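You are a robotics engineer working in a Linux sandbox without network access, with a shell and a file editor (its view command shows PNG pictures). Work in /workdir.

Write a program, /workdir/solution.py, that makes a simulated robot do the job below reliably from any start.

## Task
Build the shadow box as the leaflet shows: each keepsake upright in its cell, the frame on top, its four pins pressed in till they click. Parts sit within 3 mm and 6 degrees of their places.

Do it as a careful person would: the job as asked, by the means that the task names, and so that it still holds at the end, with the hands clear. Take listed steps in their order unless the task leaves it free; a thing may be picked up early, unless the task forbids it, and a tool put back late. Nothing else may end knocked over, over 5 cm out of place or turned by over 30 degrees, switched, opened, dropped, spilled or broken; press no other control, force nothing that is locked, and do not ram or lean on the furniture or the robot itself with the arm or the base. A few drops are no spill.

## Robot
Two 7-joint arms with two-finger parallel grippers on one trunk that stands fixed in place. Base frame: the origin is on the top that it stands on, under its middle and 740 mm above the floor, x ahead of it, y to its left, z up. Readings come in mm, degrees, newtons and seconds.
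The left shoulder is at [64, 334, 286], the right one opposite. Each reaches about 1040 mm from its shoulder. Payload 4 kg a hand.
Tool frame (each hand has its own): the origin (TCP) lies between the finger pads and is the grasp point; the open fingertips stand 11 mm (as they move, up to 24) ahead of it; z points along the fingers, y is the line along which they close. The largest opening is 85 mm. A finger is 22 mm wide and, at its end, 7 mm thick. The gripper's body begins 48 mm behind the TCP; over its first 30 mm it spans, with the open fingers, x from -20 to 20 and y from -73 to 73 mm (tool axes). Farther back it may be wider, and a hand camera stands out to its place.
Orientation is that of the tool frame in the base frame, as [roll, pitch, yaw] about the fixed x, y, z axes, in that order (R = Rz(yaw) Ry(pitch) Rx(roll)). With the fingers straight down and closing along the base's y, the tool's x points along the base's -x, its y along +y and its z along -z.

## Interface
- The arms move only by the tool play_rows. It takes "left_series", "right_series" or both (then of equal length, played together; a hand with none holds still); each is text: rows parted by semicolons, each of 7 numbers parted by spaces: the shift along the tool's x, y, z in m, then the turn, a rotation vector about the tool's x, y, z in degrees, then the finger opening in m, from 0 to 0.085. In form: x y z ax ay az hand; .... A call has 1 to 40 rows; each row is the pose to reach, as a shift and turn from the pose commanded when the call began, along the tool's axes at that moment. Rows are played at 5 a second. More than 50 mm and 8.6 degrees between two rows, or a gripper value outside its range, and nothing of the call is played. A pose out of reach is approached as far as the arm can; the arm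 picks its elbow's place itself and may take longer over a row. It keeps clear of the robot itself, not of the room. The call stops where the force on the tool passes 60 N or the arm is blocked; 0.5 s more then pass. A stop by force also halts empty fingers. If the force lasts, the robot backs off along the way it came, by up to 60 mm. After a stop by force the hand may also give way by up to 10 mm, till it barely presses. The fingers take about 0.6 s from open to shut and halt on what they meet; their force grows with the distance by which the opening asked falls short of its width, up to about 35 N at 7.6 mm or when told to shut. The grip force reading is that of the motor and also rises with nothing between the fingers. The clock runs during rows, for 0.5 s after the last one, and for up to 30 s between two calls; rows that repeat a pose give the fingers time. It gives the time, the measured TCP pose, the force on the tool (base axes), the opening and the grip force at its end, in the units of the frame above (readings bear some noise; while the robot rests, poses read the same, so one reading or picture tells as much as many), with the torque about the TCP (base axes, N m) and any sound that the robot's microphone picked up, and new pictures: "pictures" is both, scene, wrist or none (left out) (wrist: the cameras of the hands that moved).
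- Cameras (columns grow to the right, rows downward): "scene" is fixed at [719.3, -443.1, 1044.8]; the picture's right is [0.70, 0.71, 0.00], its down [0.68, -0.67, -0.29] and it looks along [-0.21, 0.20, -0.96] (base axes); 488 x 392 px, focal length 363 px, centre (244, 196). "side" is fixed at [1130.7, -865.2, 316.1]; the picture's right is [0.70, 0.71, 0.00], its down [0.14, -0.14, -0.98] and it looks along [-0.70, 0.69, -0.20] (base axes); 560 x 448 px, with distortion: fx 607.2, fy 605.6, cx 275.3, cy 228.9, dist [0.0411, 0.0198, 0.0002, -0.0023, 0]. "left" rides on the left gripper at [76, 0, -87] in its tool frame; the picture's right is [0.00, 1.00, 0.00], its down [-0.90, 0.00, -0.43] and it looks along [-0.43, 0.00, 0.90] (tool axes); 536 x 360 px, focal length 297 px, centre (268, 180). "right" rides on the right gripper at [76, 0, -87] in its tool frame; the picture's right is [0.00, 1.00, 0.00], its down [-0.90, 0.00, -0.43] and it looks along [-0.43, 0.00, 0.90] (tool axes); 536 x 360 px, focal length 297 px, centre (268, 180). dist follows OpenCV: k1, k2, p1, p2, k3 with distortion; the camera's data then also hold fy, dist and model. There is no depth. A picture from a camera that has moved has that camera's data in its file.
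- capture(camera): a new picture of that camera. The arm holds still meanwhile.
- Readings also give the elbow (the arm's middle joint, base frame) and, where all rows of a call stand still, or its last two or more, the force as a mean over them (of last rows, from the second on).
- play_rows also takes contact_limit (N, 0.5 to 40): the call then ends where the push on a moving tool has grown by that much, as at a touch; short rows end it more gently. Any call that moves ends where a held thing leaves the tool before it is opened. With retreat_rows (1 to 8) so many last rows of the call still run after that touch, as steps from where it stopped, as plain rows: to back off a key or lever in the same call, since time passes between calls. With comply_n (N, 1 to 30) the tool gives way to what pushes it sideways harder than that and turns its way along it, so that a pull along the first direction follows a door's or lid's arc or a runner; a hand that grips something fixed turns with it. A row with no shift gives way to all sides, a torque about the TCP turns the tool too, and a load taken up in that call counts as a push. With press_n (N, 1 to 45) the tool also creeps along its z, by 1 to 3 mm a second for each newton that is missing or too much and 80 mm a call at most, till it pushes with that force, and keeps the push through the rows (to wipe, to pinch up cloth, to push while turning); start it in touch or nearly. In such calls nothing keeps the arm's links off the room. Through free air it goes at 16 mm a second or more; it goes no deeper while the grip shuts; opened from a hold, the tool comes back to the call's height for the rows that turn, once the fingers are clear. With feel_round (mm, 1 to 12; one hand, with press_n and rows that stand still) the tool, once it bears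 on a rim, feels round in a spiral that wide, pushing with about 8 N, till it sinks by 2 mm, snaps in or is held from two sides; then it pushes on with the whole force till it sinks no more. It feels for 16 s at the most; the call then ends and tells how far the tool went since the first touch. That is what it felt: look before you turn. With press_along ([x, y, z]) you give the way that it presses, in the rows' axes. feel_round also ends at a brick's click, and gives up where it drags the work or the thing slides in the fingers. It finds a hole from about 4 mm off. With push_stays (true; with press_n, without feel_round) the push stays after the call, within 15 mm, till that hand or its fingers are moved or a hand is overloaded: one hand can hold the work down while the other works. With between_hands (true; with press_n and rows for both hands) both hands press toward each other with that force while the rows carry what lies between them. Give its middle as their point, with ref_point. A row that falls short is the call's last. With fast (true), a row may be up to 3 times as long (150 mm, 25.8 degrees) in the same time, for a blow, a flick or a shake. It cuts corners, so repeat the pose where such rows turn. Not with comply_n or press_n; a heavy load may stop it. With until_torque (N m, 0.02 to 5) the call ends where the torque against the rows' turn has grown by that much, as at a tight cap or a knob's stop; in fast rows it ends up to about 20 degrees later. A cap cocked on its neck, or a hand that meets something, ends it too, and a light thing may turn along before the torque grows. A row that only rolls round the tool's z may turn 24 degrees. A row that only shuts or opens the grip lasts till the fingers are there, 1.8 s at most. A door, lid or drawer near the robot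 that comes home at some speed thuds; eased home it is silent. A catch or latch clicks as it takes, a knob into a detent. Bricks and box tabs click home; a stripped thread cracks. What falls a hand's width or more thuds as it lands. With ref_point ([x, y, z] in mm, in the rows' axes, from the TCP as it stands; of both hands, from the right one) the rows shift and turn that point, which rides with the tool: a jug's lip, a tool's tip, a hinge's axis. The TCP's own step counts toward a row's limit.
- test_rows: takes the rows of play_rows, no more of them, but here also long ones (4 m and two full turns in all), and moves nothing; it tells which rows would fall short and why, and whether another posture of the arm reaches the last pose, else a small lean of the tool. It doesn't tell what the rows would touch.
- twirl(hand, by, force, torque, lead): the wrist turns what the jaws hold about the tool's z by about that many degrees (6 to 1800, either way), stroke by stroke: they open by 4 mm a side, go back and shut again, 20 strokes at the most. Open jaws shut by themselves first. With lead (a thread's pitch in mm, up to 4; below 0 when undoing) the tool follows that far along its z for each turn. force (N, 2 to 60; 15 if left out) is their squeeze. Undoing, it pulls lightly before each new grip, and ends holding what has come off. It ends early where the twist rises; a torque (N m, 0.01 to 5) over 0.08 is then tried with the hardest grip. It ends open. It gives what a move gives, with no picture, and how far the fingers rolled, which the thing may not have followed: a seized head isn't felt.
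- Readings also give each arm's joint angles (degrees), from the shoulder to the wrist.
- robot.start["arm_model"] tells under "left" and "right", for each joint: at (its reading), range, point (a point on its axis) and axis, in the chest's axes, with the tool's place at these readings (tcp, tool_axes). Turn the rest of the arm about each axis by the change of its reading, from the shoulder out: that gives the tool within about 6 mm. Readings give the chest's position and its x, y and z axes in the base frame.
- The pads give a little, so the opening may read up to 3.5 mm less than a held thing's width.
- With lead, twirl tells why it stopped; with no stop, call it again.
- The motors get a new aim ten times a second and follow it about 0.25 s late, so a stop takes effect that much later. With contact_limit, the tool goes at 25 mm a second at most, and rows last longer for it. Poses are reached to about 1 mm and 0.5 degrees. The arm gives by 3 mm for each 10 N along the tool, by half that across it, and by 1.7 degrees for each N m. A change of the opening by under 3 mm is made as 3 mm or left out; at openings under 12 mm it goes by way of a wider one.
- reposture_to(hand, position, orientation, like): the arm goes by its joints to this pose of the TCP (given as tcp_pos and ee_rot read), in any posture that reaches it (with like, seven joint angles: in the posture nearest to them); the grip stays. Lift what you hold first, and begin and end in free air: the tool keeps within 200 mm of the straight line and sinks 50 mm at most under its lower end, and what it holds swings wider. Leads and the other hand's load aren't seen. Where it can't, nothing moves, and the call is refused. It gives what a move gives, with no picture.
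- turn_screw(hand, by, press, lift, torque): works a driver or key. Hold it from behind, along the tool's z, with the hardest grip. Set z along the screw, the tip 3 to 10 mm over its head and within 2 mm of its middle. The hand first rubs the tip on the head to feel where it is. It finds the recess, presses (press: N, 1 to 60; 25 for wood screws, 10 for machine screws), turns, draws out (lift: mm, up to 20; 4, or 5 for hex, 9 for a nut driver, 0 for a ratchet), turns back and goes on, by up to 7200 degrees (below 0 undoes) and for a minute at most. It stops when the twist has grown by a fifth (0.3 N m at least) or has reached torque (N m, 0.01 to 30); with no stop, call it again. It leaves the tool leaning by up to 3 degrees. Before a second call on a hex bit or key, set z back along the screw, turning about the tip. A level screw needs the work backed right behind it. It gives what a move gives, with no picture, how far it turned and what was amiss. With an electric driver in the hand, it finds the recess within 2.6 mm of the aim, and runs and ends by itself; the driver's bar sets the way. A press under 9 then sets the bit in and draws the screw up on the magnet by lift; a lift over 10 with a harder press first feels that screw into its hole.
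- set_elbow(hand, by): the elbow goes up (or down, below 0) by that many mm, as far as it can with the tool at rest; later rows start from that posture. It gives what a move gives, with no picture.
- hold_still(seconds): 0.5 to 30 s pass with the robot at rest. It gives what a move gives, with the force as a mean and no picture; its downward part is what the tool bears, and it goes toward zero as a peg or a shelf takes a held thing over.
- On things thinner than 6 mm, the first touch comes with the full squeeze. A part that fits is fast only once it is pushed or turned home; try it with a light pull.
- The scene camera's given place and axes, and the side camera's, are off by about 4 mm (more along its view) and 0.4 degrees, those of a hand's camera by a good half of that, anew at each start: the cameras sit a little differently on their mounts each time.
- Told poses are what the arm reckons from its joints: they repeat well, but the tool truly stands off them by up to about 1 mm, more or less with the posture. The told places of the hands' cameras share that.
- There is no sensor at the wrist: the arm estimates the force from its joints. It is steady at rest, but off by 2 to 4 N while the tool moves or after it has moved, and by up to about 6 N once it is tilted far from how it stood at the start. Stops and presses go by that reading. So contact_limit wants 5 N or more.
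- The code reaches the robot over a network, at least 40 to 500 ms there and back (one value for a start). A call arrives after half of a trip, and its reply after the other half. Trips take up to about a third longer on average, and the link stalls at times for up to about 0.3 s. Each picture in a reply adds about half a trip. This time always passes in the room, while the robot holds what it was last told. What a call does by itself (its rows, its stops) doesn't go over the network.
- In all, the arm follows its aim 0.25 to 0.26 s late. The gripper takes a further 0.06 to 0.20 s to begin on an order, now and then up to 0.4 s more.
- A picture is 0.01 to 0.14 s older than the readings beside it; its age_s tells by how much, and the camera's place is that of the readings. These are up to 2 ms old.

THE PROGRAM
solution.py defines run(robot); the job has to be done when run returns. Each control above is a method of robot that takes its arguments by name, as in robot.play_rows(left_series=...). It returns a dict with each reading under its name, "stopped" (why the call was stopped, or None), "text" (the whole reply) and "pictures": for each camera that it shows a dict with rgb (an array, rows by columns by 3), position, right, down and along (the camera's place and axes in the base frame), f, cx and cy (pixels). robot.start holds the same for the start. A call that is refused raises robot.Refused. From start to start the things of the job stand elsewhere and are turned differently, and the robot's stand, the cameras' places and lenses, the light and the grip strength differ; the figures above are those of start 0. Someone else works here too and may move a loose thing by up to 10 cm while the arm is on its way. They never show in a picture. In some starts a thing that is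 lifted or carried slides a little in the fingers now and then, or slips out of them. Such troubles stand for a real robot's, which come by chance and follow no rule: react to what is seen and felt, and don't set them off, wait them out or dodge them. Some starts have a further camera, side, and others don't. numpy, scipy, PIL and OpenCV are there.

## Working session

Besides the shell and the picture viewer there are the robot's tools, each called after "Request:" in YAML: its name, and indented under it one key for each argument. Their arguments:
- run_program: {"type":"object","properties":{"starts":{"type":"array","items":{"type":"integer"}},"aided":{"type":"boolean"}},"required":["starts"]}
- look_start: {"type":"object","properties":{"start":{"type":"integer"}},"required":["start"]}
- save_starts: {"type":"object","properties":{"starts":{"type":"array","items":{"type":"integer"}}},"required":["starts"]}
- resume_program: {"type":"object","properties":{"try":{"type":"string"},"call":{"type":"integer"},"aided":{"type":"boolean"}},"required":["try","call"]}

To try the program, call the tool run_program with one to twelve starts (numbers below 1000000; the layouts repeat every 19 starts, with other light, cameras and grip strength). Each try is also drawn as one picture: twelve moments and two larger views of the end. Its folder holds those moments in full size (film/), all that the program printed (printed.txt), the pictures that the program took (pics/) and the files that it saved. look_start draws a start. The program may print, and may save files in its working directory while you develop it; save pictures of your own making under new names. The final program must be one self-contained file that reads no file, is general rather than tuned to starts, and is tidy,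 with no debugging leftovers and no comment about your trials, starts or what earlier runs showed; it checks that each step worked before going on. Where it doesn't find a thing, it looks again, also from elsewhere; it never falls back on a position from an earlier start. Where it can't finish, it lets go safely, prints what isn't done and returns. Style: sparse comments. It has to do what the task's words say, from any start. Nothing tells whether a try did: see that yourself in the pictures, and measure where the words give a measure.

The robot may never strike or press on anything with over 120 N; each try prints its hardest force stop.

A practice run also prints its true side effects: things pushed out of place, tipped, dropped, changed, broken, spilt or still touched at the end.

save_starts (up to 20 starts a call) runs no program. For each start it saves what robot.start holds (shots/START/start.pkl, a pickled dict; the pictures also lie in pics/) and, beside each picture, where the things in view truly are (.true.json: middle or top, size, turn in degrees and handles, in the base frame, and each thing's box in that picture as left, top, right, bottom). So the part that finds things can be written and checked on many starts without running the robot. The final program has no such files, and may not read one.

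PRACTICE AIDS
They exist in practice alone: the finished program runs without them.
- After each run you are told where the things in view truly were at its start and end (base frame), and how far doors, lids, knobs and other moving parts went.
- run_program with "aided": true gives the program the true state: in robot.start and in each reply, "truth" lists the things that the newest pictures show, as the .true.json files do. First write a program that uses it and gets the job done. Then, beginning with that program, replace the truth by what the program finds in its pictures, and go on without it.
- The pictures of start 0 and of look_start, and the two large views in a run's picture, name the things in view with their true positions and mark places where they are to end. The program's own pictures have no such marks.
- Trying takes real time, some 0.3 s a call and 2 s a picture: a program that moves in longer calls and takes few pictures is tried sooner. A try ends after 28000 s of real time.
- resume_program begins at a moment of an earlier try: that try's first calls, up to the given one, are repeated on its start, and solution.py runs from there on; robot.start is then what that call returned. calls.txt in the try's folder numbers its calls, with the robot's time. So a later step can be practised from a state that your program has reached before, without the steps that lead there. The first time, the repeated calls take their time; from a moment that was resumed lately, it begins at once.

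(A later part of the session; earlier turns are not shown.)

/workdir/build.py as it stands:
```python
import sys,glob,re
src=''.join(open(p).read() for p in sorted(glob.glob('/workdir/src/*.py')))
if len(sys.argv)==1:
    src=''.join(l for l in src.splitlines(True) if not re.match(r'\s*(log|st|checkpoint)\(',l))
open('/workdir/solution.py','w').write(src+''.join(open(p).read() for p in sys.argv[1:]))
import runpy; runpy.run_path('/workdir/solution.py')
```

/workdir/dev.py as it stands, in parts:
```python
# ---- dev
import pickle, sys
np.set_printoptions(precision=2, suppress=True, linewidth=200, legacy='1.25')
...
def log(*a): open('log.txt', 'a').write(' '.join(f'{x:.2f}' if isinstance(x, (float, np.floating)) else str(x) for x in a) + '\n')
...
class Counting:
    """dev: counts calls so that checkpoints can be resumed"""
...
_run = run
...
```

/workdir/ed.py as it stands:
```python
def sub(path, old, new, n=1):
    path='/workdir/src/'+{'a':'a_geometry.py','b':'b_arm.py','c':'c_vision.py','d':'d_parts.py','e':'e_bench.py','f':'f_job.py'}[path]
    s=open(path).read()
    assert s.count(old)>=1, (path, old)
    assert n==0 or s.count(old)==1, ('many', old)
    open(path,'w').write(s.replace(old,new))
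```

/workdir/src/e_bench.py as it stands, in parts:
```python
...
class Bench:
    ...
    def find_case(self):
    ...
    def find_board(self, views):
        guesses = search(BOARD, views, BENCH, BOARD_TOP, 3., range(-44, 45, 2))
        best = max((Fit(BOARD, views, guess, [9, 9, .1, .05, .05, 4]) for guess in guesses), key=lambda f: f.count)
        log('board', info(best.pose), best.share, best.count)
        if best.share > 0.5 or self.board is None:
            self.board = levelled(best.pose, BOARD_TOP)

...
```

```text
truly, at the start (base frame, mm): keepsake case middle [548.0, -195.0, 18.0], turned -1.0 degrees; lighthouse tile middle [298.0, -205.0, 19.0], turned -3.0 degrees; star tile middle [383.0, -128.0, 17.0], turned 0.0 degrees; boat tile middle [165.0, -293.0, 16.0], turned 51.0 degrees; compass tile middle [286.0, -117.0, 17.0], turned -38.0 degrees; heart tile middle [376.0, -319.0, 17.0], turned -148.0 degrees; bottle tile middle [190.0, 20.0, 10.0], turned -96.0 degrees; house tile middle [298.0, -282.0, 18.0], turned 1.0 degrees; photo tile middle [383.0, -205.0, 17.0], turned -3.0 degrees; spool tile middle [213.0, -205.0, 20.0], turned 0.0 degrees; long divider middle [792.0, -317.0, 17.0], turned -1.0 degrees; short divider middle [793.0, -251.0, 17.0], turned -1.0 degrees; long divider middle [793.0, -284.0, 17.0], turned -1.0 degrees; short divider middle [794.0, -218.0, 17.0], turned -1.0 degrees; glazed frame middle [795.0, -107.0, 20.0], turned -1.0 degrees; corner pin middle [157.0, -179.0, 7.0], turned 142.0 degrees
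truly, at the end (base frame, mm): keepsake case middle [548.0, -195.0, 18.0], turned -1.0 degrees; lighthouse tile middle [298.0, -205.0, 19.0], turned -3.0 degrees; star tile middle [383.0, -128.0, 17.0], turned 0.0 degrees; boat tile middle [165.0, -293.0, 16.0], turned 51.0 degrees; compass tile middle [286.0, -117.0, 17.0], turned -38.0 degrees; heart tile middle [376.0, -319.0, 17.0], turned -148.0 degrees; bottle tile middle [190.0, 20.0, 10.0], turned -96.0 degrees; house tile middle [298.0, -282.0, 18.0], turned 1.0 degrees; photo tile middle [383.0, -205.0, 17.0], turned -3.0 degrees; spool tile middle [213.0, -205.0, 20.0], turned 0.0 degrees; long divider middle [792.0, -317.0, 17.0], turned -1.0 degrees; short divider middle [793.0, -251.0, 17.0], turned -1.0 degrees; long divider middle [793.0, -284.0, 17.0], turned -1.0 degrees; short divider middle [794.0, -218.0, 17.0], turned -1.0 degrees; glazed frame middle [795.0, -107.0, 20.0], turned -1.0 degrees; corner pin middle [157.0, -179.0, 7.0], turned 142.0 degrees
Traceback (most recent call last):
  File "solution.py", line 1905, in run
    def run(robot): _run(Counting(robot))
                    ~~~~^^^^^^^^^^^^^^^^^
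  File "solution.py", line 1845, in run
    work(job, job.steps())
    ~~~~^^^^^^^^^^^^^^^^^^
  File "solution.py", line 1833, in work
    if succeeds(robot, *steps[0]):
       ~~~~~~~~^^^^^^^^^^^^^^^^^^
  File "solution.py", line 1821, in succeeds
    task()
    ~~~~^^
  File "solution.py", line 1213, in calibrate
    self.look_at_case(260, [ahead])
    ~~~~~~~~~~~~~~~~~^^^^^^^^^^^^^^
  File "solution.py", line 1251, in look_at_case
    view = self.look_at(self.case[:3, 3], distance, yaws, 15, 140)
  File "solution.py", line 1166, in look_at
    arm.travel(self.vantage(arm, point, distance, yaws, lean, row), self.carry, opening, exactly=False)
               ~~~~~~~~~~~~^^^^^^^^^^^^^^^^^^^^^^^^^^^^^^^^^^^^^^^
  File "solution.py", line 1158, in vantage
    if cost < least and cost + 2 * (hidden := self.hidden(point, apply(T, arm.mount[:3, 3]))) < least:
                                              ~~~~~~~~~~~^^^^^^^^^^^^^^^^^^^^^^^^^^^^^^^^^^^
  File "solution.py", line 1148, in hidden
    return any(self.level(p) > p[2] for p in point + np.arange(3, 45, 3)[:, None] * unit(eye - point))
  File "solution.py", line 1148, in <genexpr>
    return any(self.level(p) > p[2] for p in point + np.arange(3, 45, 3)[:, None] * unit(eye - point))
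               ~~~~~~~~~~^^^
  File "solution.py", line 1077, in level
    return max([0] + [box.top[2, 3] for box in self.boxes() if covers(box, point)])
                                               ~~~~~~~~~~^^
  File "solution.py", line 1073, in boxes
    return [Box(self.board, 125, 142), Box(self.board @ shift(0, 122.5, BAR_TOP - BOARD_TOP), 100, 12),
                                           ~~~~~~~~~~~^~~~~~~~~~~~~~~~~~~~~~~~~~~~~~~~~~~~~~
ValueError: matmul: Input operand 0 does not have enough dimensions (has 0, gufunc core with signature (n?,k),(k,m?)->(n?,m?) requires 1)
```

```bash
cd /workdir && cat > e11.py <<'E'
from ed import sub
sub('f','''        self.find_case()

''','''        self.find_case()
        self.find_board([self.views[0], self.views[1]])

''')
sub('f','''    except (Setback, robot.Refused) as setback:
        print(f"{name}: {setback}")
        log('SETBACK', name, setback)
''','''    except (Setback, robot.Refused, ValueError, cv2.error) as setback:
        print(f"{name}: {setback}")
        log('SETBACK', name, setback, '' if isinstance(setback, Setback) else 'BUG ' + traceback.format_exc())
''')
E
python3 e11.py; sed -i 's/^import pickle, sys/import pickle, sys, traceback/' dev.py; cat >> dev.py <<'E'
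def run(robot):
    try: _run(Counting(robot))
    except Exception as e: log('SETBACK CRASH', traceback.format_exc()); print('CRASH', repr(e)[:100])
E
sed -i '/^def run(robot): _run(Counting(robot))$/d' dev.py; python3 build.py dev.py
```

```text
(no output)
```

Request:
run_program:
  starts: [4,32]

```text
start 4: the program ran to its end; ended at 870 s after 399 calls; force stops 0; side effects: sb lighthouse broken; picture: runs/046_start4/film.png
truly, at the start (base frame, mm): keepsake case middle [494.0, -288.0, 18.0], turned 0.0 degrees; lighthouse tile middle [248.0, -205.0, 19.0], turned -3.0 degrees; star tile middle [503.0, -97.0, 9.0], turned -178.0 degrees; boat tile middle [177.0, -282.0, 18.0], turned 97.0 degrees; compass tile middle [147.0, -110.0, 17.0], turned -112.0 degrees; heart tile middle [342.0, -300.0, 18.0], turned 28.0 degrees; bottle tile middle [195.0, 38.0, 10.0], turned 129.0 degrees; house tile middle [248.0, -282.0, 18.0], turned 1.0 degrees; photo tile middle [333.0, -205.0, 17.0], turned -3.0 degrees; spool tile middle [163.0, -205.0, 20.0], turned 0.0 degrees; long divider middle [736.0, -318.0, 17.0], turned -1.0 degrees; short divider middle [737.0, -252.0, 17.0], turned -1.0 degrees; long divider middle [736.0, -285.0, 17.0], turned -1.0 degrees; short divider middle [737.0, -219.0, 17.0], turned -1.0 degrees; glazed frame middle [740.0, -108.0, 20.0], turned -1.0 degrees; corner pin middle [217.0, -76.0, 15.0], turned 33.0 degrees
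truly, at the end (base frame, mm): keepsake case middle [491.0, -283.0, 18.0], turned 2.0 degrees; lighthouse tile middle [326.0, -103.0, 19.0], turned 5.0 degrees; star tile middle [503.0, -97.0, 9.0], turned -178.0 degrees; boat tile middle [177.0, -282.0, 18.0], turned 97.0 degrees; compass tile middle [147.0, -110.0, 17.0], turned -112.0 degrees; heart tile middle [342.0, -300.0, 18.0], turned 28.0 degrees; bottle tile middle [195.0, 38.0, 10.0], turned 129.0 degrees; house tile middle [248.0, -282.0, 18.0], turned 1.0 degrees; photo tile middle [333.0, -205.0, 17.0], turned -3.0 degrees; spool tile middle [163.0, -205.0, 20.0], turned 0.0 degrees; long divider middle [492.0, -308.0, 19.0], turned 2.0 degrees; short divider middle [521.0, -282.0, 19.0], turned -88.0 degrees; long divider middle [491.0, -258.0, 19.0], turned 2.0 degrees; short divider middle [462.0, -284.0, 19.0], turned -88.0 degrees; glazed frame middle [740.0, -107.0, 20.0], turned -1.0 degrees; corner pin middle [219.0, -79.0, 15.0], turned -56.0 degrees
the lighthouse: it does not go into its cell
the lighthouse: something is in the way of the fingers
the lighthouse: its place cannot be made out
the lighthouse: it is no longer where it was
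the lighthouse: its place cannot be made out
the lighthouse: something is in the way of the fingers
Not done: the lighthouse, the star, the boat, the compass, the heart, the bottle, the house, the photo, the spool, the frame, a pin, a pin, a pin, a pin

start 32: the program ran to its end; ended at 1459 s after 682 calls; force stops 0; side effects: none; picture: runs/046_start32/film.png
truly, at the start (base frame, mm): keepsake case middle [497.0, -186.0, 18.0], turned -4.0 degrees; lighthouse tile middle [248.0, -205.0, 19.0], turned -3.0 degrees; star tile middle [333.0, -128.0, 17.0], turned 0.0 degrees; boat tile middle [155.0, -295.0, 18.0], turned 30.0 degrees; compass tile middle [105.0, -78.0, 14.0], turned 24.0 degrees; heart tile middle [333.0, -282.0, 18.0], turned 2.0 degrees; bottle tile middle [209.0, 47.0, 10.0], turned -91.0 degrees; house tile middle [248.0, -282.0, 18.0], turned 1.0 degrees; photo tile middle [333.0, -205.0, 17.0], turned -3.0 degrees; spool tile middle [163.0, -205.0, 20.0], turned 0.0 degrees; long divider middle [752.0, -331.0, 17.0], turned 3.0 degrees; short divider middle [749.0, -265.0, 17.0], turned 3.0 degrees; long divider middle [750.0, -298.0, 17.0], turned 3.0 degrees; short divider middle [747.0, -232.0, 17.0], turned 3.0 degrees; glazed frame middle [741.0, -121.0, 20.0], turned 3.0 degrees; corner pin middle [168.0, -84.0, 15.0], turned -102.0 degrees
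truly, at the end (base frame, mm): keepsake case middle [509.0, -167.0, 18.0], turned -3.0 degrees; lighthouse tile middle [453.0, -114.0, 17.0], turned -3.0 degrees; star tile middle [511.0, -117.0, 15.0], turned -3.0 degrees; boat tile middle [570.0, -120.0, 16.0], turned -3.0 degrees; compass tile middle [450.0, -164.0, 15.0], turned -2.0 degrees; heart tile middle [509.0, -167.0, 16.0], turned -3.0 degrees; bottle tile middle [568.0, -171.0, 16.0], turned -4.0 degrees; house tile middle [448.0, -214.0, 16.0], turned -3.0 degrees; photo tile middle [506.0, -217.0, 15.0], turned -4.0 degrees; spool tile middle [564.0, -222.0, 18.0], turned -3.0 degrees; long divider middle [508.0, -193.0, 19.0], turned -3.0 degrees; short divider middle [539.0, -169.0, 19.0], turned 87.0 degrees; long divider middle [511.0, -142.0, 19.0], turned -3.0 degrees; short divider middle [480.0, -165.0, 19.0], turned 87.0 degrees; glazed frame middle [509.0, -167.0, 41.0], turned -3.0 degrees; corner pin middle [597.0, -253.0, 44.0], turned -98.0 degrees
a pin: it is no longer where it was
a pin: it is out of reach
The shadow box is built.
```

```bash
cd /workdir; ls; grep -n crack runs/046_start4/trace.txt | head; cat pl.sh; wc -l runs/046_start4/log.txt; cat runs/046_start4/printed.txt | tail -30
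```

```text
__pycache__
base.py
build.py
dev.py
e1.py
e10.py
e11.py
e2.py
e3.py
e4.py
e5.py
e6.py
e7.py
e8.py
e9.py
ed.py
exp.py
inhand.py
kin.py
lf.py
lg.py
lib.py
log.txt
mont.py
ortho.py
pics
pl.sh
rs.py
runs
shots
solution.py
src
src_ctx3
src_ctx4
src_ctx5
src_ctx6
src_ctx7
start0
t1.py
t10.py
t11.py
t12.py
t13.py
t14.py
t15.py
t16.py
t17.py
t18.py
t19.py
t2.py
t20.py
t3.py
t4.py
t5.py
t6.py
t7.py
t8.py
t9.py
tiles.pkl
trace.txt
tt.py
v
132:163 341.3 left at [ 437.4 -239.7   60.2] rot [177.7, -6.7, -90.9] q [ 49.   62.5 -13.1  50.2   6.5  64.   33.6] F [0.5 0.1 0.6] w 17.2 ['heard: crack']
# pl.sh run from to : compact log
sed -n "$2,$3p" runs/$1/log.txt | grep -v "case moved\|^board\|test_rows\|recover at\|pins \[\]" | sed -E 's/ err \[[^]]*\]//; s/stopped in row.*/STOP/; s/ +/ /g; s/\/(look_at|hover|scan)//; s/ call / c/' | cut -c1-170 | awk '/^ #/{printf "%s",$0; next} {print}'
272 runs/046_start4/log.txt
the lighthouse: it does not go into its cell
the lighthouse: something is in the way of the fingers
the lighthouse: its place cannot be made out
the lighthouse: it is no longer where it was
the lighthouse: its place cannot be made out
the lighthouse: something is in the way of the fingers
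Not done: the lighthouse, the star, the boat, the compass, the heart, the bottle, the house, the photo, the spool, the frame, a pin, a pin, a pin, a pin
```

```bash
cd /workdir; cat src/d_parts.py
```

```text
# ---------------------------------------------------------------- the kit

RIM = 36.
FLOOR = 6.
HOLES = rectangle(186, 162)
GROOVE_X, GROOVE_Y = 29.5, 25.5
LONG, SHORT, RACK_TOP = 181, 157, 30.
BENCH = (40, 960, -460, 160)
WALL = 32.
BOARD_TOP, BAR_TOP = 8., 31.
CELLS = [shift(x, y, FLOOR + 2.5 - RIM) for y in (51, 0, -51) for x in (-59, 0, 59)]
GLARE = np.float32([0, 25, 55])[:, None, None]
SHADE = np.float32([0.33, 0.31, 0.275])
Grasp = namedtuple("Grasp", "pose width cost")


class Part:
    """The tone falls across the outline, going outward; blocks hide what lies behind them.

    Between the fingers, the pose may be off by about give, or as far as one of the slides.
    """
    contrast, blocks, give, slides = 14., [], None, []

    def edge(self, deep, inner, outer):
        return self.tone(inner) - self.tone(outer)

    def in_hand(self, view, held):
        def centred(fit):
            return abs((inv(view.tool) @ fit.pose @ inv(held))[1, 3]) < 4

        fit = Fit(self, [view], view.tool @ held, self.give)
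        if not centred(fit):
            fit = Fit(self, [view], view.tool @ held, np.divide(self.give, 4), (3, 2, 2))
        for slide in self.slides if fit.share < 0.75 else ():
            other = Fit(self, [view], view.tool @ slide @ held, self.give)
            fit = other if other.count > 1.15 * fit.count and centred(other) else fit
        return fit


class Painted(Part):
    contrast, colour, probes = 10., None, []

    def tone(self, rgb):
        return 60 * alike(rgb, self.colour, 1.3)

    def edge(self, deep, inner, outer):
        return norm(inner - outer, axis=-1) * np.minimum(1, 1.5 * alike(deep, self.colour, 1.5))

    def likeness(self, views, T):
        """How well the part's colours lie where this pose puts them, with or without glare on them."""
        scores = []
        for view, (paint, points) in product(views, self.probes):
            colours, seen = view.colours(apply(T, points))
            if seen.mean() > 0.3:
                scores.append(alike(colours[seen], np.add(paint, GLARE), 1.5).mean(1))
        return np.mean(scores, 0).max() if scores else 0.


class Case(Part):
    """Origin in the middle of the rim's top."""
    rim = np.vstack([edges_of(rectangle(198, 174), 0, 4, 1, 3), edges_of(rectangle(174, 150), 0, 4, -1, 3)])
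    holes = np.vstack([edges_of(disc(2.25, x, y, 12), 0, 9, -1) for x, y in HOLES])
    colour, floor = (198, 163, 110), (160, 133, 93)

    def outline(self, eye, reach):
        rim = self.rim[~facing(self.rim, eye) | (eye[2] > 1e3)]
        return np.vstack([rim, self.holes]) if reach < 4 else rim

    def tone(self, rgb):
        return rgb @ np.float32([1, 0, -0.35])

    def balance(self, views, T):
        """Factors on red, green and blue that give the rim its true colour."""
        points = apply(T, edges_of(rectangle(189, 165), 0, 4, 1, 12)[:, :3])
        colours = np.vstack([colours[seen] for colours, seen in (view.colours(points) for view in views)])
        return np.float32(self.colour / np.median(colours, 0))


class Divider(Part):
    """Origin in the middle of the top edge; shows is how much of its height can be seen."""
    give = [3, .7, .1, .1, .05, .4]

    def __init__(self, length, shows=26.):
        self.bodies = [np.vstack([prism(rectangle(length, 3), -shows, -2.5), lifted(rectangle(length - 5, 3), 0)])]

    def outline(self, eye, reach):
        return silhouette(self.bodies[0], eye, 4)

    def tone(self, rgb):
        return -np.minimum(rgb[..., 1], 120)

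    def in_hand(self, view, held):
        fits = [Fit(self, [view], view.tool @ held @ shift(x), self.give) for x in (0, -6, 6, -12, 12)]
        return max(fits, key=lambda f: f.count * f.share)


class Rack(Part):
    """The four dividers as they come, side by side."""
    tone = Divider.tone

    def outline(self, eye, reach):
        return np.vstack([edges_of(rectangle(150, 7, 0, y), 0, 4) for y in (-49.5, -16.5, 16.5, 49.5)])


def standing_dividers(view, box):
    """Length and pose of each divider whose face shows in a slanted view."""
    strip, found, lines = Divider(140, 18), [], []
    for guess in search(strip, [view], box, RACK_TOP, 1.5, range(-90, 90, 2), 40):
        if any(abs(between(T, guess)[1]) < 7 and apart(T, guess) < 100 for T in lines):
            continue
        lines.append(guess)
        fit = max((Fit(strip, [view], guess @ shift(y=y), [1, 10, .1, .1, .1, 3]) for y in (-6, 0, 6)),
                  key=lambda f: f.count)
        s = np.arange(-160, 160, 0.5)
        green = sample(view.rgb[..., 1], view.project(apply(fit.pose, np.c_[s, 0 * s, 0 * s - 5]))[None])[0]
        dark = np.uint8(green < np.median(green[np.abs(s) < 60]) + 25)
        runs = label(cv2.morphologyEx(dark[None], cv2.MORPH_CLOSE, np.ones((1, 21)))[0])[0]
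        span = s[(runs == runs[len(s) // 2]) & (runs > 0)]
        for length in (LONG, SHORT):
            if fit.share > 0.6 and abs(len(span) / 2 - length) < 8:
                whole = Fit(Divider(length, 18), [view], fit.pose @ shift(span.mean()), [3, 2, .1, .1, .1, 1], (4, 2, 2))
                if whole.share > 0.7 and all(apart(whole.pose, T) > 10 for _, T in found):
                    found.append((length, whole.pose))
    return found


class Tile(Painted):
    """Origin in the middle of the plate's top, y toward the top of the keepsake.

    Each hold gives the way the jaws close (0 along x, 90 along y), the grip's middle in x and y,
    the keepsake's width there and the fingertips' height over the plate. The first is the firmest.
    Squeeze is how far under that width the jaws are sent; it is small for brittle keepsakes.
    """
    bodies = [prism(rectangle(54, 46), -2.5, 0)]
    give, heel = [2, 2, 1.5, 3, 3, 3], 0.
    slides = [shift(x, 0, 18 + z) @ turn(y=a) @ shift(z=-18) for x, z, a in product((0, -5, 5), (0, 5), (0, -12, 12))]

    def __init__(self, name, colour, height, holds, shape, faces, squeeze=9.):
        self.name, self.colour, self.squeeze = name, colour, squeeze
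        self.grasps = []
        for (rank, (way, x, y, width, tip)), flip, lean in product(enumerate(holds), (0, 180), range(-40, 41, 10)):
            over = max(tip, 1 + 8 * abs(np.sin(np.radians(lean))))
            G = (shift(x, y, over) @ pointing(90 + way + flip) @ shift(self.heel * np.sign(lean))
                 @ turn(y=lean) @ shift(z=-fingertip(width)))
            self.grasps.append(Grasp(G, width, rank + (lean / 20) ** 2))
        self.blocks = [prism(np.array(shape, float), 0, height)]
        self.probes = [(paint, lifted(inside(polygon), z)) for paint, z, polygon in faces]

    def outline(self, eye, reach):
        return silhouette(self.bodies[0], eye)

    def likest(self, views, poses):
        """The likeness and the pose that suits the keepsake's colours best, allowing for a small shift."""
        def likeness(T):
            return max(self.likeness(views, T @ shift(x, y)) for x, y in np.vstack([(0, 0), disc(1.7, sides=6)]))

        return max(((likeness(T), T) for T in poses), key=lambda way: way[0])

    def both_ways(self, T):
        return [T, T @ turn(z=180)]

    def nearest(self, T, other):
        """Of the poses that look the same as T, the one nearest to the other."""
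        return T

    def match(self, views, guess, slack):
        fit = Fit(self, views, guess, slack)
        fit.likeness, fit.pose = self.likest(views, self.both_ways(fit.pose))
        fit.score = fit.likeness * min(fit.share, fit.count / (30 * len(views)))
        return fit

    def spot(self, view, box, levels, size, slack):
        """Matches in the box, starting from level poses at the given heights."""
        guesses = [T for z in levels for T in search(self, [view], box, z, size, range(0, 180, 6), 2)]
        return [self.match([view], T @ turn(z=a), slack) for T in guesses for a in (0, 90)]

    def in_cell(self, view, cell):
        """Likeness and pose of the tile, flat on the cell's floor or leaning on one of its walls."""
        sides = [(turn(z=90 * k), 27 if k % 2 else 23) for k in range(4)]
        strips = [apply(cell @ R, [(x, y - half, 0) for x, y in product((-19, -16, -13, 13, 16, 19), (2.5, 3.5, 4.5))])
                  for R, half in sides]
        colours = np.array([np.median(view.colours(strip)[0], 0) for strip in strips]) / SHADE
        bare = alike(colours, CASE.floor) - alike(colours, self.colour)
        R, half = sides[bare.argmax()]
        poses = [cell @ R @ shift(0, half + 1.5, 2 * half * np.sin(np.radians(a)) - 2.5) @ turn(a) @ shift(0, -half, 2.5) @ inv(R)
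                 for a in (26, 34)] if bare.max() > 0.2 else [cell]
        likeness, T = self.likest([view], [way for T in poses for way in self.both_ways(T)])
        return likeness * (np.median(colours.sum(1)) < 2.2 * sum(self.colour)), T


class Spool(Tile):
    """It has no top, its wood looks much like the board, and the grip has to take in both of its thin flanges."""
    heel = 6.5

    def match(self, views, guess, slack):
        fit = super().match(views, guess, slack)
        fit.score **= 2
        return fit

    def nearest(self, T, other):
        return min(self.both_ways(T), key=lambda way: norm(between(other, way)[3:]))


def fouling(cell, tool, opening):
    """How far the tool, in the case's axes, must rise for its fingers to clear the walls round the cell."""
    corners = apply(tool, finger_corners(opening))
    over_wall = corners[(np.abs(corners[:, :2] - cell[:2, 3]) > [27.2, 23.2]).any(1)]
    tops = np.where((np.abs(over_wall[:, :2]) > [86, 74]).any(1), 0, WALL - RIM)
    return max(0, (tops - over_wall[:, 2]).max() + 0.5)


def entry(cell, toward, height, tilt):
    """A tile with one corner dipped, shifted toward the cell's outer corner and so high over the dividers."""
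    x, y = np.where(cell[:2, 3] < 0, -1, 1)
    corner = shift(27 * x, 23 * y, -2.5)
    return (at_height(cell, WALL - RIM + 2.5 + height) @ shift(x * toward, y * toward)
            @ corner @ turn(-y * tilt, x * tilt) @ inv(corner))


class Board(Part):
    """The board that the tiles come on, with the bar for the pins; origin in the middle of its top."""
    body = prism(rectangle(250, 284), -BOARD_TOP, 0)
    tone = Case.tone

    def outline(self, eye, reach):
        return silhouette(self.body, eye, 6)


class Frame(Painted):
    """Origin in the middle of the top face. Under the rails, a lip of 3 mm fits into the case."""
    colour, give = (88, 50, 33), [2, 2, 1, 2, 2, 1]
    rails = [(0, 79, 198, 16), (0, -79, 198, 16), (91, 0, 16, 174), (-91, 0, 16, 174)]
    bodies = [prism(rectangle(width, height, x, y), -12, 0) for x, y, width, height in rails]
    holes = np.vstack([edges_of(disc(2.65, x, y, 12), 0, 9, -1) for x, y in HOLES])

    def __init__(self):
        self.grasps = [Grasp(turn(z=90 * k) @ shift(0, 91 if k % 2 else 79, -8) @ turn(z=flip) @ shift(-12)
                             @ pointing(0, 18) @ shift(z=-fingertip(16)), 16, k % 2)
                       for k, flip in product(range(4), (0, 180))]
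        self.probes = [(self.colour, side) for side in np.array_split(edges_of(rectangle(183, 159), 0, 4)[:, :3], 8)]

    def outline(self, eye, reach):
        edges = silhouette(np.vstack(self.bodies), eye, 4)
        return np.vstack([edges, self.holes]) if reach < 4 else edges

    def match(self, view, guess, slack):
        """Level, unless a tilt suits the picture clearly better."""
        level = Fit(self, [view], levelled(guess, guess[2, 3]), np.multiply(slack, [1, 1, 1, .1, .1, 1]))
        fit = max(level, Fit(self, [view], guess, slack), key=lambda f: f.count * (1.1 if f is level else 1))
        fit.score = fit.share * self.likeness([view], fit.pose) * min(1, fit.count / 80)
        return fit

    def spot(self, view, box, levels):
        guesses = [T for z in levels for T in search(self, [view], box, z, 3., range(0, 180, 2))]
        return max((self.match(view, T, [6, 6, 3, 1, 1, 4]) for T in guesses), key=lambda f: f.score)


class Hole(Painted):
    """One of the frame's holes."""
    colour = Frame.colour

    def outline(self, eye, reach):
        return edges_of(disc(2.65), 0, 9, -1)


def lathed(*rings):
    return np.vstack([lifted(disc(radius, sides=20), z) for radius, z in rings])


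class Pin(Part):
    """Origin under the middle of the head, z toward its dome. Of a standing pin only the head shows."""
    contrast, give = 5., [.7, .4, .5, 1, 2, .1]
    slides = [shift(0.8 * s, 0, 18 + 0.6 * s) @ turn(y=a) @ shift(z=-18) for s, a in product((0, -4, 4), (0, -12, 12))]
    head = lathed((6.5, 0), (6.5, 9.5), (5.2, 11), (2.5, 12))
    shaft = lathed((1.9, 0), (1.9, -16), (1.3, -18), (0.5, -19))

    def __init__(self, standing):
        self.standing = standing
        self.bodies = [self.head] if standing else [self.head, self.shaft]

    def outline(self, eye, reach):
        head = silhouette(self.head, eye, 1.5)
        if self.standing:
            return head
        return np.vstack([beside(head, self.shaft, eye), beside(silhouette(self.shaft, eye, 0.8), self.head, eye)])

    def tone(self, rgb):
        return np.minimum(0.55 * rgb[..., 1] - rgb[..., 2], 18)

    def overlap(self, view, brass, T):
        """How well the pin at this pose covers the brass that shows round it."""
        drawn, near = np.zeros((2, *brass.shape), np.uint8)
        for body in self.bodies:
            cv2.fillConvexPoly(drawn, np.int32(16 * cv2.convexHull(np.float32(view.project(apply(T, body))))), 1, shift=4)
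        cv2.fillConvexPoly(near, view.hull(T[:3, 3] + prism(disc(20), -6, 6)), 1)
        return (drawn & brass).sum() / max(((drawn & view.free) | (near & brass)).sum(), 1)


def heading_of(pin):
    return np.degrees(np.arctan2(-pin[1, 2], -pin[0, 2]))


def lying(point, heading):
    """Pose of a pin with the middle of its head at the point and its tip toward the heading; x is up."""
    return flat(*point, heading) @ turn(y=-90) @ shift(z=-5.5)


def upended(point):
    return shift(*point) @ turn(180) @ shift(z=-5.5)


def pin_grasp(pin, place, lean, width, cost):
    """The fingertips just over a place on the ground, where the pin has this pose."""
    tips = raised(place, 0.4 + 8 * abs(np.sin(np.radians(lean))))
    return Grasp(inv(pin) @ tips @ pointing(0, lean) @ shift(z=-fingertip(width)), width, cost)


def grasps_round(pin, leans):
    return [pin_grasp(pin, turn(z=yaw), lean, 13, abs(lean) / 15) for yaw, lean in product(range(0, 360, 30), leans)]


def grasps_to_insert():
    """Of a lying pin, leaning toward its tip."""
    return [pin_grasp(lying((0, 0, 6.5), 0), shift(along), -15, 13, abs(along) / 3) for along in (0, -2, 2, 4)]


def grasps_to_shift(yaws):
    """Of a lying pin, at these yaws to it and square to it. A pin taken askew turns as the fingers shut."""
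    pin, grasps = lying((0, 0, 6.5), 0), []
    for yaw, quarter in product([0, 25, -25, *yaws], range(0, 360, 90)):
        span = apply(turn(z=-yaw - quarter) @ pin, np.vstack(LYING.bodies))[:, 1]
        width, askew = np.ptp(span), min(3, abs(wrap(yaw, 90)) / 8)
        for aside, lean in product((0, 3, -3, 6, -6) + (8, -8) * int(width < 24), range(-30, 31, 10)):
            place = turn(z=yaw + quarter) @ shift(aside, span.min() + width / 2)
            grasps.append(pin_grasp(pin, place, lean, width, (width - 13) / 6 + askew + abs(aside) / 4 + abs(lean) / 10))
    return grasps


def on_leaflet(point):
    return point[0] > 330 and point[1] > 70


def brass_in(view):
    brass = np.uint8(LYING.tone(view.rgb * view.gain) > 6)
    return cv2.morphologyEx(brass, cv2.MORPH_CLOSE, np.ones((3, 3))) & view.free


def pins_in(view, box, level):
    """Fits of the pins that show in the box, the best first; level gives the height of what is under a point."""
    brass = brass_in(view)
    depth = cv2.distanceTransform(brass, cv2.DIST_L2, 5)
    blobs, count = label(brass)
    found = []
    for row, column in maximum_position(cv2.GaussianBlur(depth, (0, 0), 1.5), blobs, range(1, count + 1)):
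        uv = np.array([column, row])
        low, high = view.point_at(uv, level(view.point_at(uv, 12)) + 6.5), view.point_at(uv, BAR_TOP + 6)
        radius = depth[row, column] * apply(inv(view.pose), low)[2] / view.f
        if not (2.8 < radius < 11 and box[0] < low[0] < box[1] and box[2] < low[1] < box[3]) or on_leaflet(low):
            continue
        guess = max((lying(low, heading) for heading in range(0, 360, 15)), key=lambda T: LYING.overlap(view, brass, T))
        ways, fits = [("lying", LYING, guess), ("upended", LYING, upended(low))], []
        if abs(level(high) - BAR_TOP) < 1:
            ways.append(("standing", STANDING, shift(*high[:2], BAR_TOP)))
        for stance, pin, T in ways:
            fit = Fit(pin, [view], T, [.3, 3, 3, 10, 1, .1] if stance == "lying" else [3, 3, .3, .1, .1, .1], (4, 3, 2, 2))
            fit.stance, fit.part = stance, pin
            fit.score = pin.overlap(view, brass, fit.pose) - 0.06 * (stance == "upended")
            fits.append(fit)
        found.append(max(fits, key=lambda f: f.score))
    return sorted((fit for fit in found if fit.score > 0.4), key=lambda f: -f.score)


def star_point(k):
    a = np.radians(90 + 72 * k + np.array([-25, 0, 25]))
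    return np.c_[np.cos(a), np.sin(a)] * [[8], [15], [8]]


WHITE, RED, BLACK = (185, 172, 158), (135, 32, 28), (22, 19, 17)
TILES = [
    Tile("lighthouse", (34, 48, 90), 19.5, [(0, 0, -8, 19, 1), (90, 0, -0.3, 39.5, 4)], [(-9.5, -20), (9.5, -20), (7.7, 10), (0, 19.5), (-7.7, 10)],
         [(WHITE, 18.5, rectangle(8, 6, 0, -16.5)), (RED, 18, rectangle(8, 6, 0, -9.5)),
          (WHITE, 17.3, rectangle(8, 6, 0, -2.4)), (RED, 16.7, rectangle(8, 6, 0, 5)),
          (BLACK, 14, rectangle(5, 6, 0, 13))]),
    Tile("star", (84, 51, 94), 15.5, [(0, 0, 3, 28.5, 7), (90, 0, 1.4, 27.1, 7)], [star_point(k)[1] for k in range(5)],
         [((205, 160, 40), 15.5, star_point(k)) for k in range(5)], squeeze=1.9),
    Tile("boat", (31, 79, 72), 16.5, [(0, 0, -6, 25.6, 8), (90, -1.5, 0.4, 33.3, 8)], [(-9, -16.3), (9, -16.3), (12.8, -8), (-2.8, 17), (-12.8, -8)],
         [(WHITE, 16.5, [(-10, -8), (11, -8), (-2.8, 17)]), ((58, 35, 23), 16.5, rectangle(18, 8, 0, -12))]),
    Tile("compass", (31, 29, 26), 14.5, [(0, 0, 0, 26, 6), (90, 0, 2.5, 31, 3.5)], np.vstack([disc(13), rectangle(6, 5, 0, 15.5)]),
         [((205, 192, 165), 14.5, rectangle(4, 9, -6, 0)), ((205, 192, 165), 14.5, rectangle(4, 9, 6, 0)),
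          ((150, 28, 24), 14.5, [(-2.8, 0.3), (2.8, 0.3), (0, 8)]), ((105, 63, 7), 10, rectangle(5, 5, 0, 15.7)),
          ((32, 40, 62), 14.5, [(2.8, -0.3), (-2.8, -0.3), (0, -8)])]),
    Tile("heart", (195, 103, 116), 16.5, [(0, 0, 3, 26, 8), (90, 0, -1, 26, 8)],
         [(0, -14), (13, 2), (12, 9), (7, 12), (-7, 12), (-12, 9), (-13, 2)],
         [((165, 42, 38), 16.5, polygon) for polygon in (disc(3, 9, 8), disc(3, -9, 8), [(0, -14), (4, -8), (-4, -8)])]),
    Tile("bottle", (161, 122, 29), 18.5, [(0, 0, -4, 18, 1), (90, 0, -0.5, 39, 4)], [(-9, -20), (9, -20), (9, 4), (4.3, 19), (-4.3, 19), (-9, 4)],
         [((42, 76, 46), 17, rectangle(10, 20, 0, -8)), ((131, 88, 47), 13, rectangle(6, 4.5, 0, 16.5)),
          ((42, 76, 46), 17, rectangle(10, 5, 0, -16))]),
    Tile("house", (42, 73, 30), 17.5, [(0, 0, 1, 26, 8), (90, 0, 0.3, 30.7, 8)], [(-10, -15), (10, -15), (13, 3), (0, 15.7), (-13, 3)],
         [(RED, 17.5, [(-13, 3), (13, 3), (0, 15.7)]), (WHITE, 17.5, rectangle(20, 7, 0, -0.5)),
          ((40, 56, 106), 17.5, rectangle(5.5, 11, 0, -9.5))]),
    Tile("photo", (142, 59, 21), 15.5, [(90, 0, 0, 24, 7), (0, 0, 0, 38, 7)], rectangle(38, 24),
         [((50, 78, 40), 15.5, rectangle(34, 4, 0, -8.7)), ((85, 112, 140), 15.5, rectangle(18, 4.5, 7, 8)),
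          ((58, 60, 66), 15.5, rectangle(22, 5, 0, -4.5))]),
    Spool("spool", (190, 172, 158), 21.5, [(0, 0, 0, 24, 1), (90, 0, 0, 24, 1)], disc(12),
          [((205, 172, 123), 21.5, disc(4.5, x, y)) for x, y in disc(7, sides=4)], squeeze=1.4),
]
CASE, BOARD, RACK, FRAME, HOLE, LYING, STANDING = Case(), Board(), Rack(), Frame(), Hole(), Pin(False), Pin(True)
```

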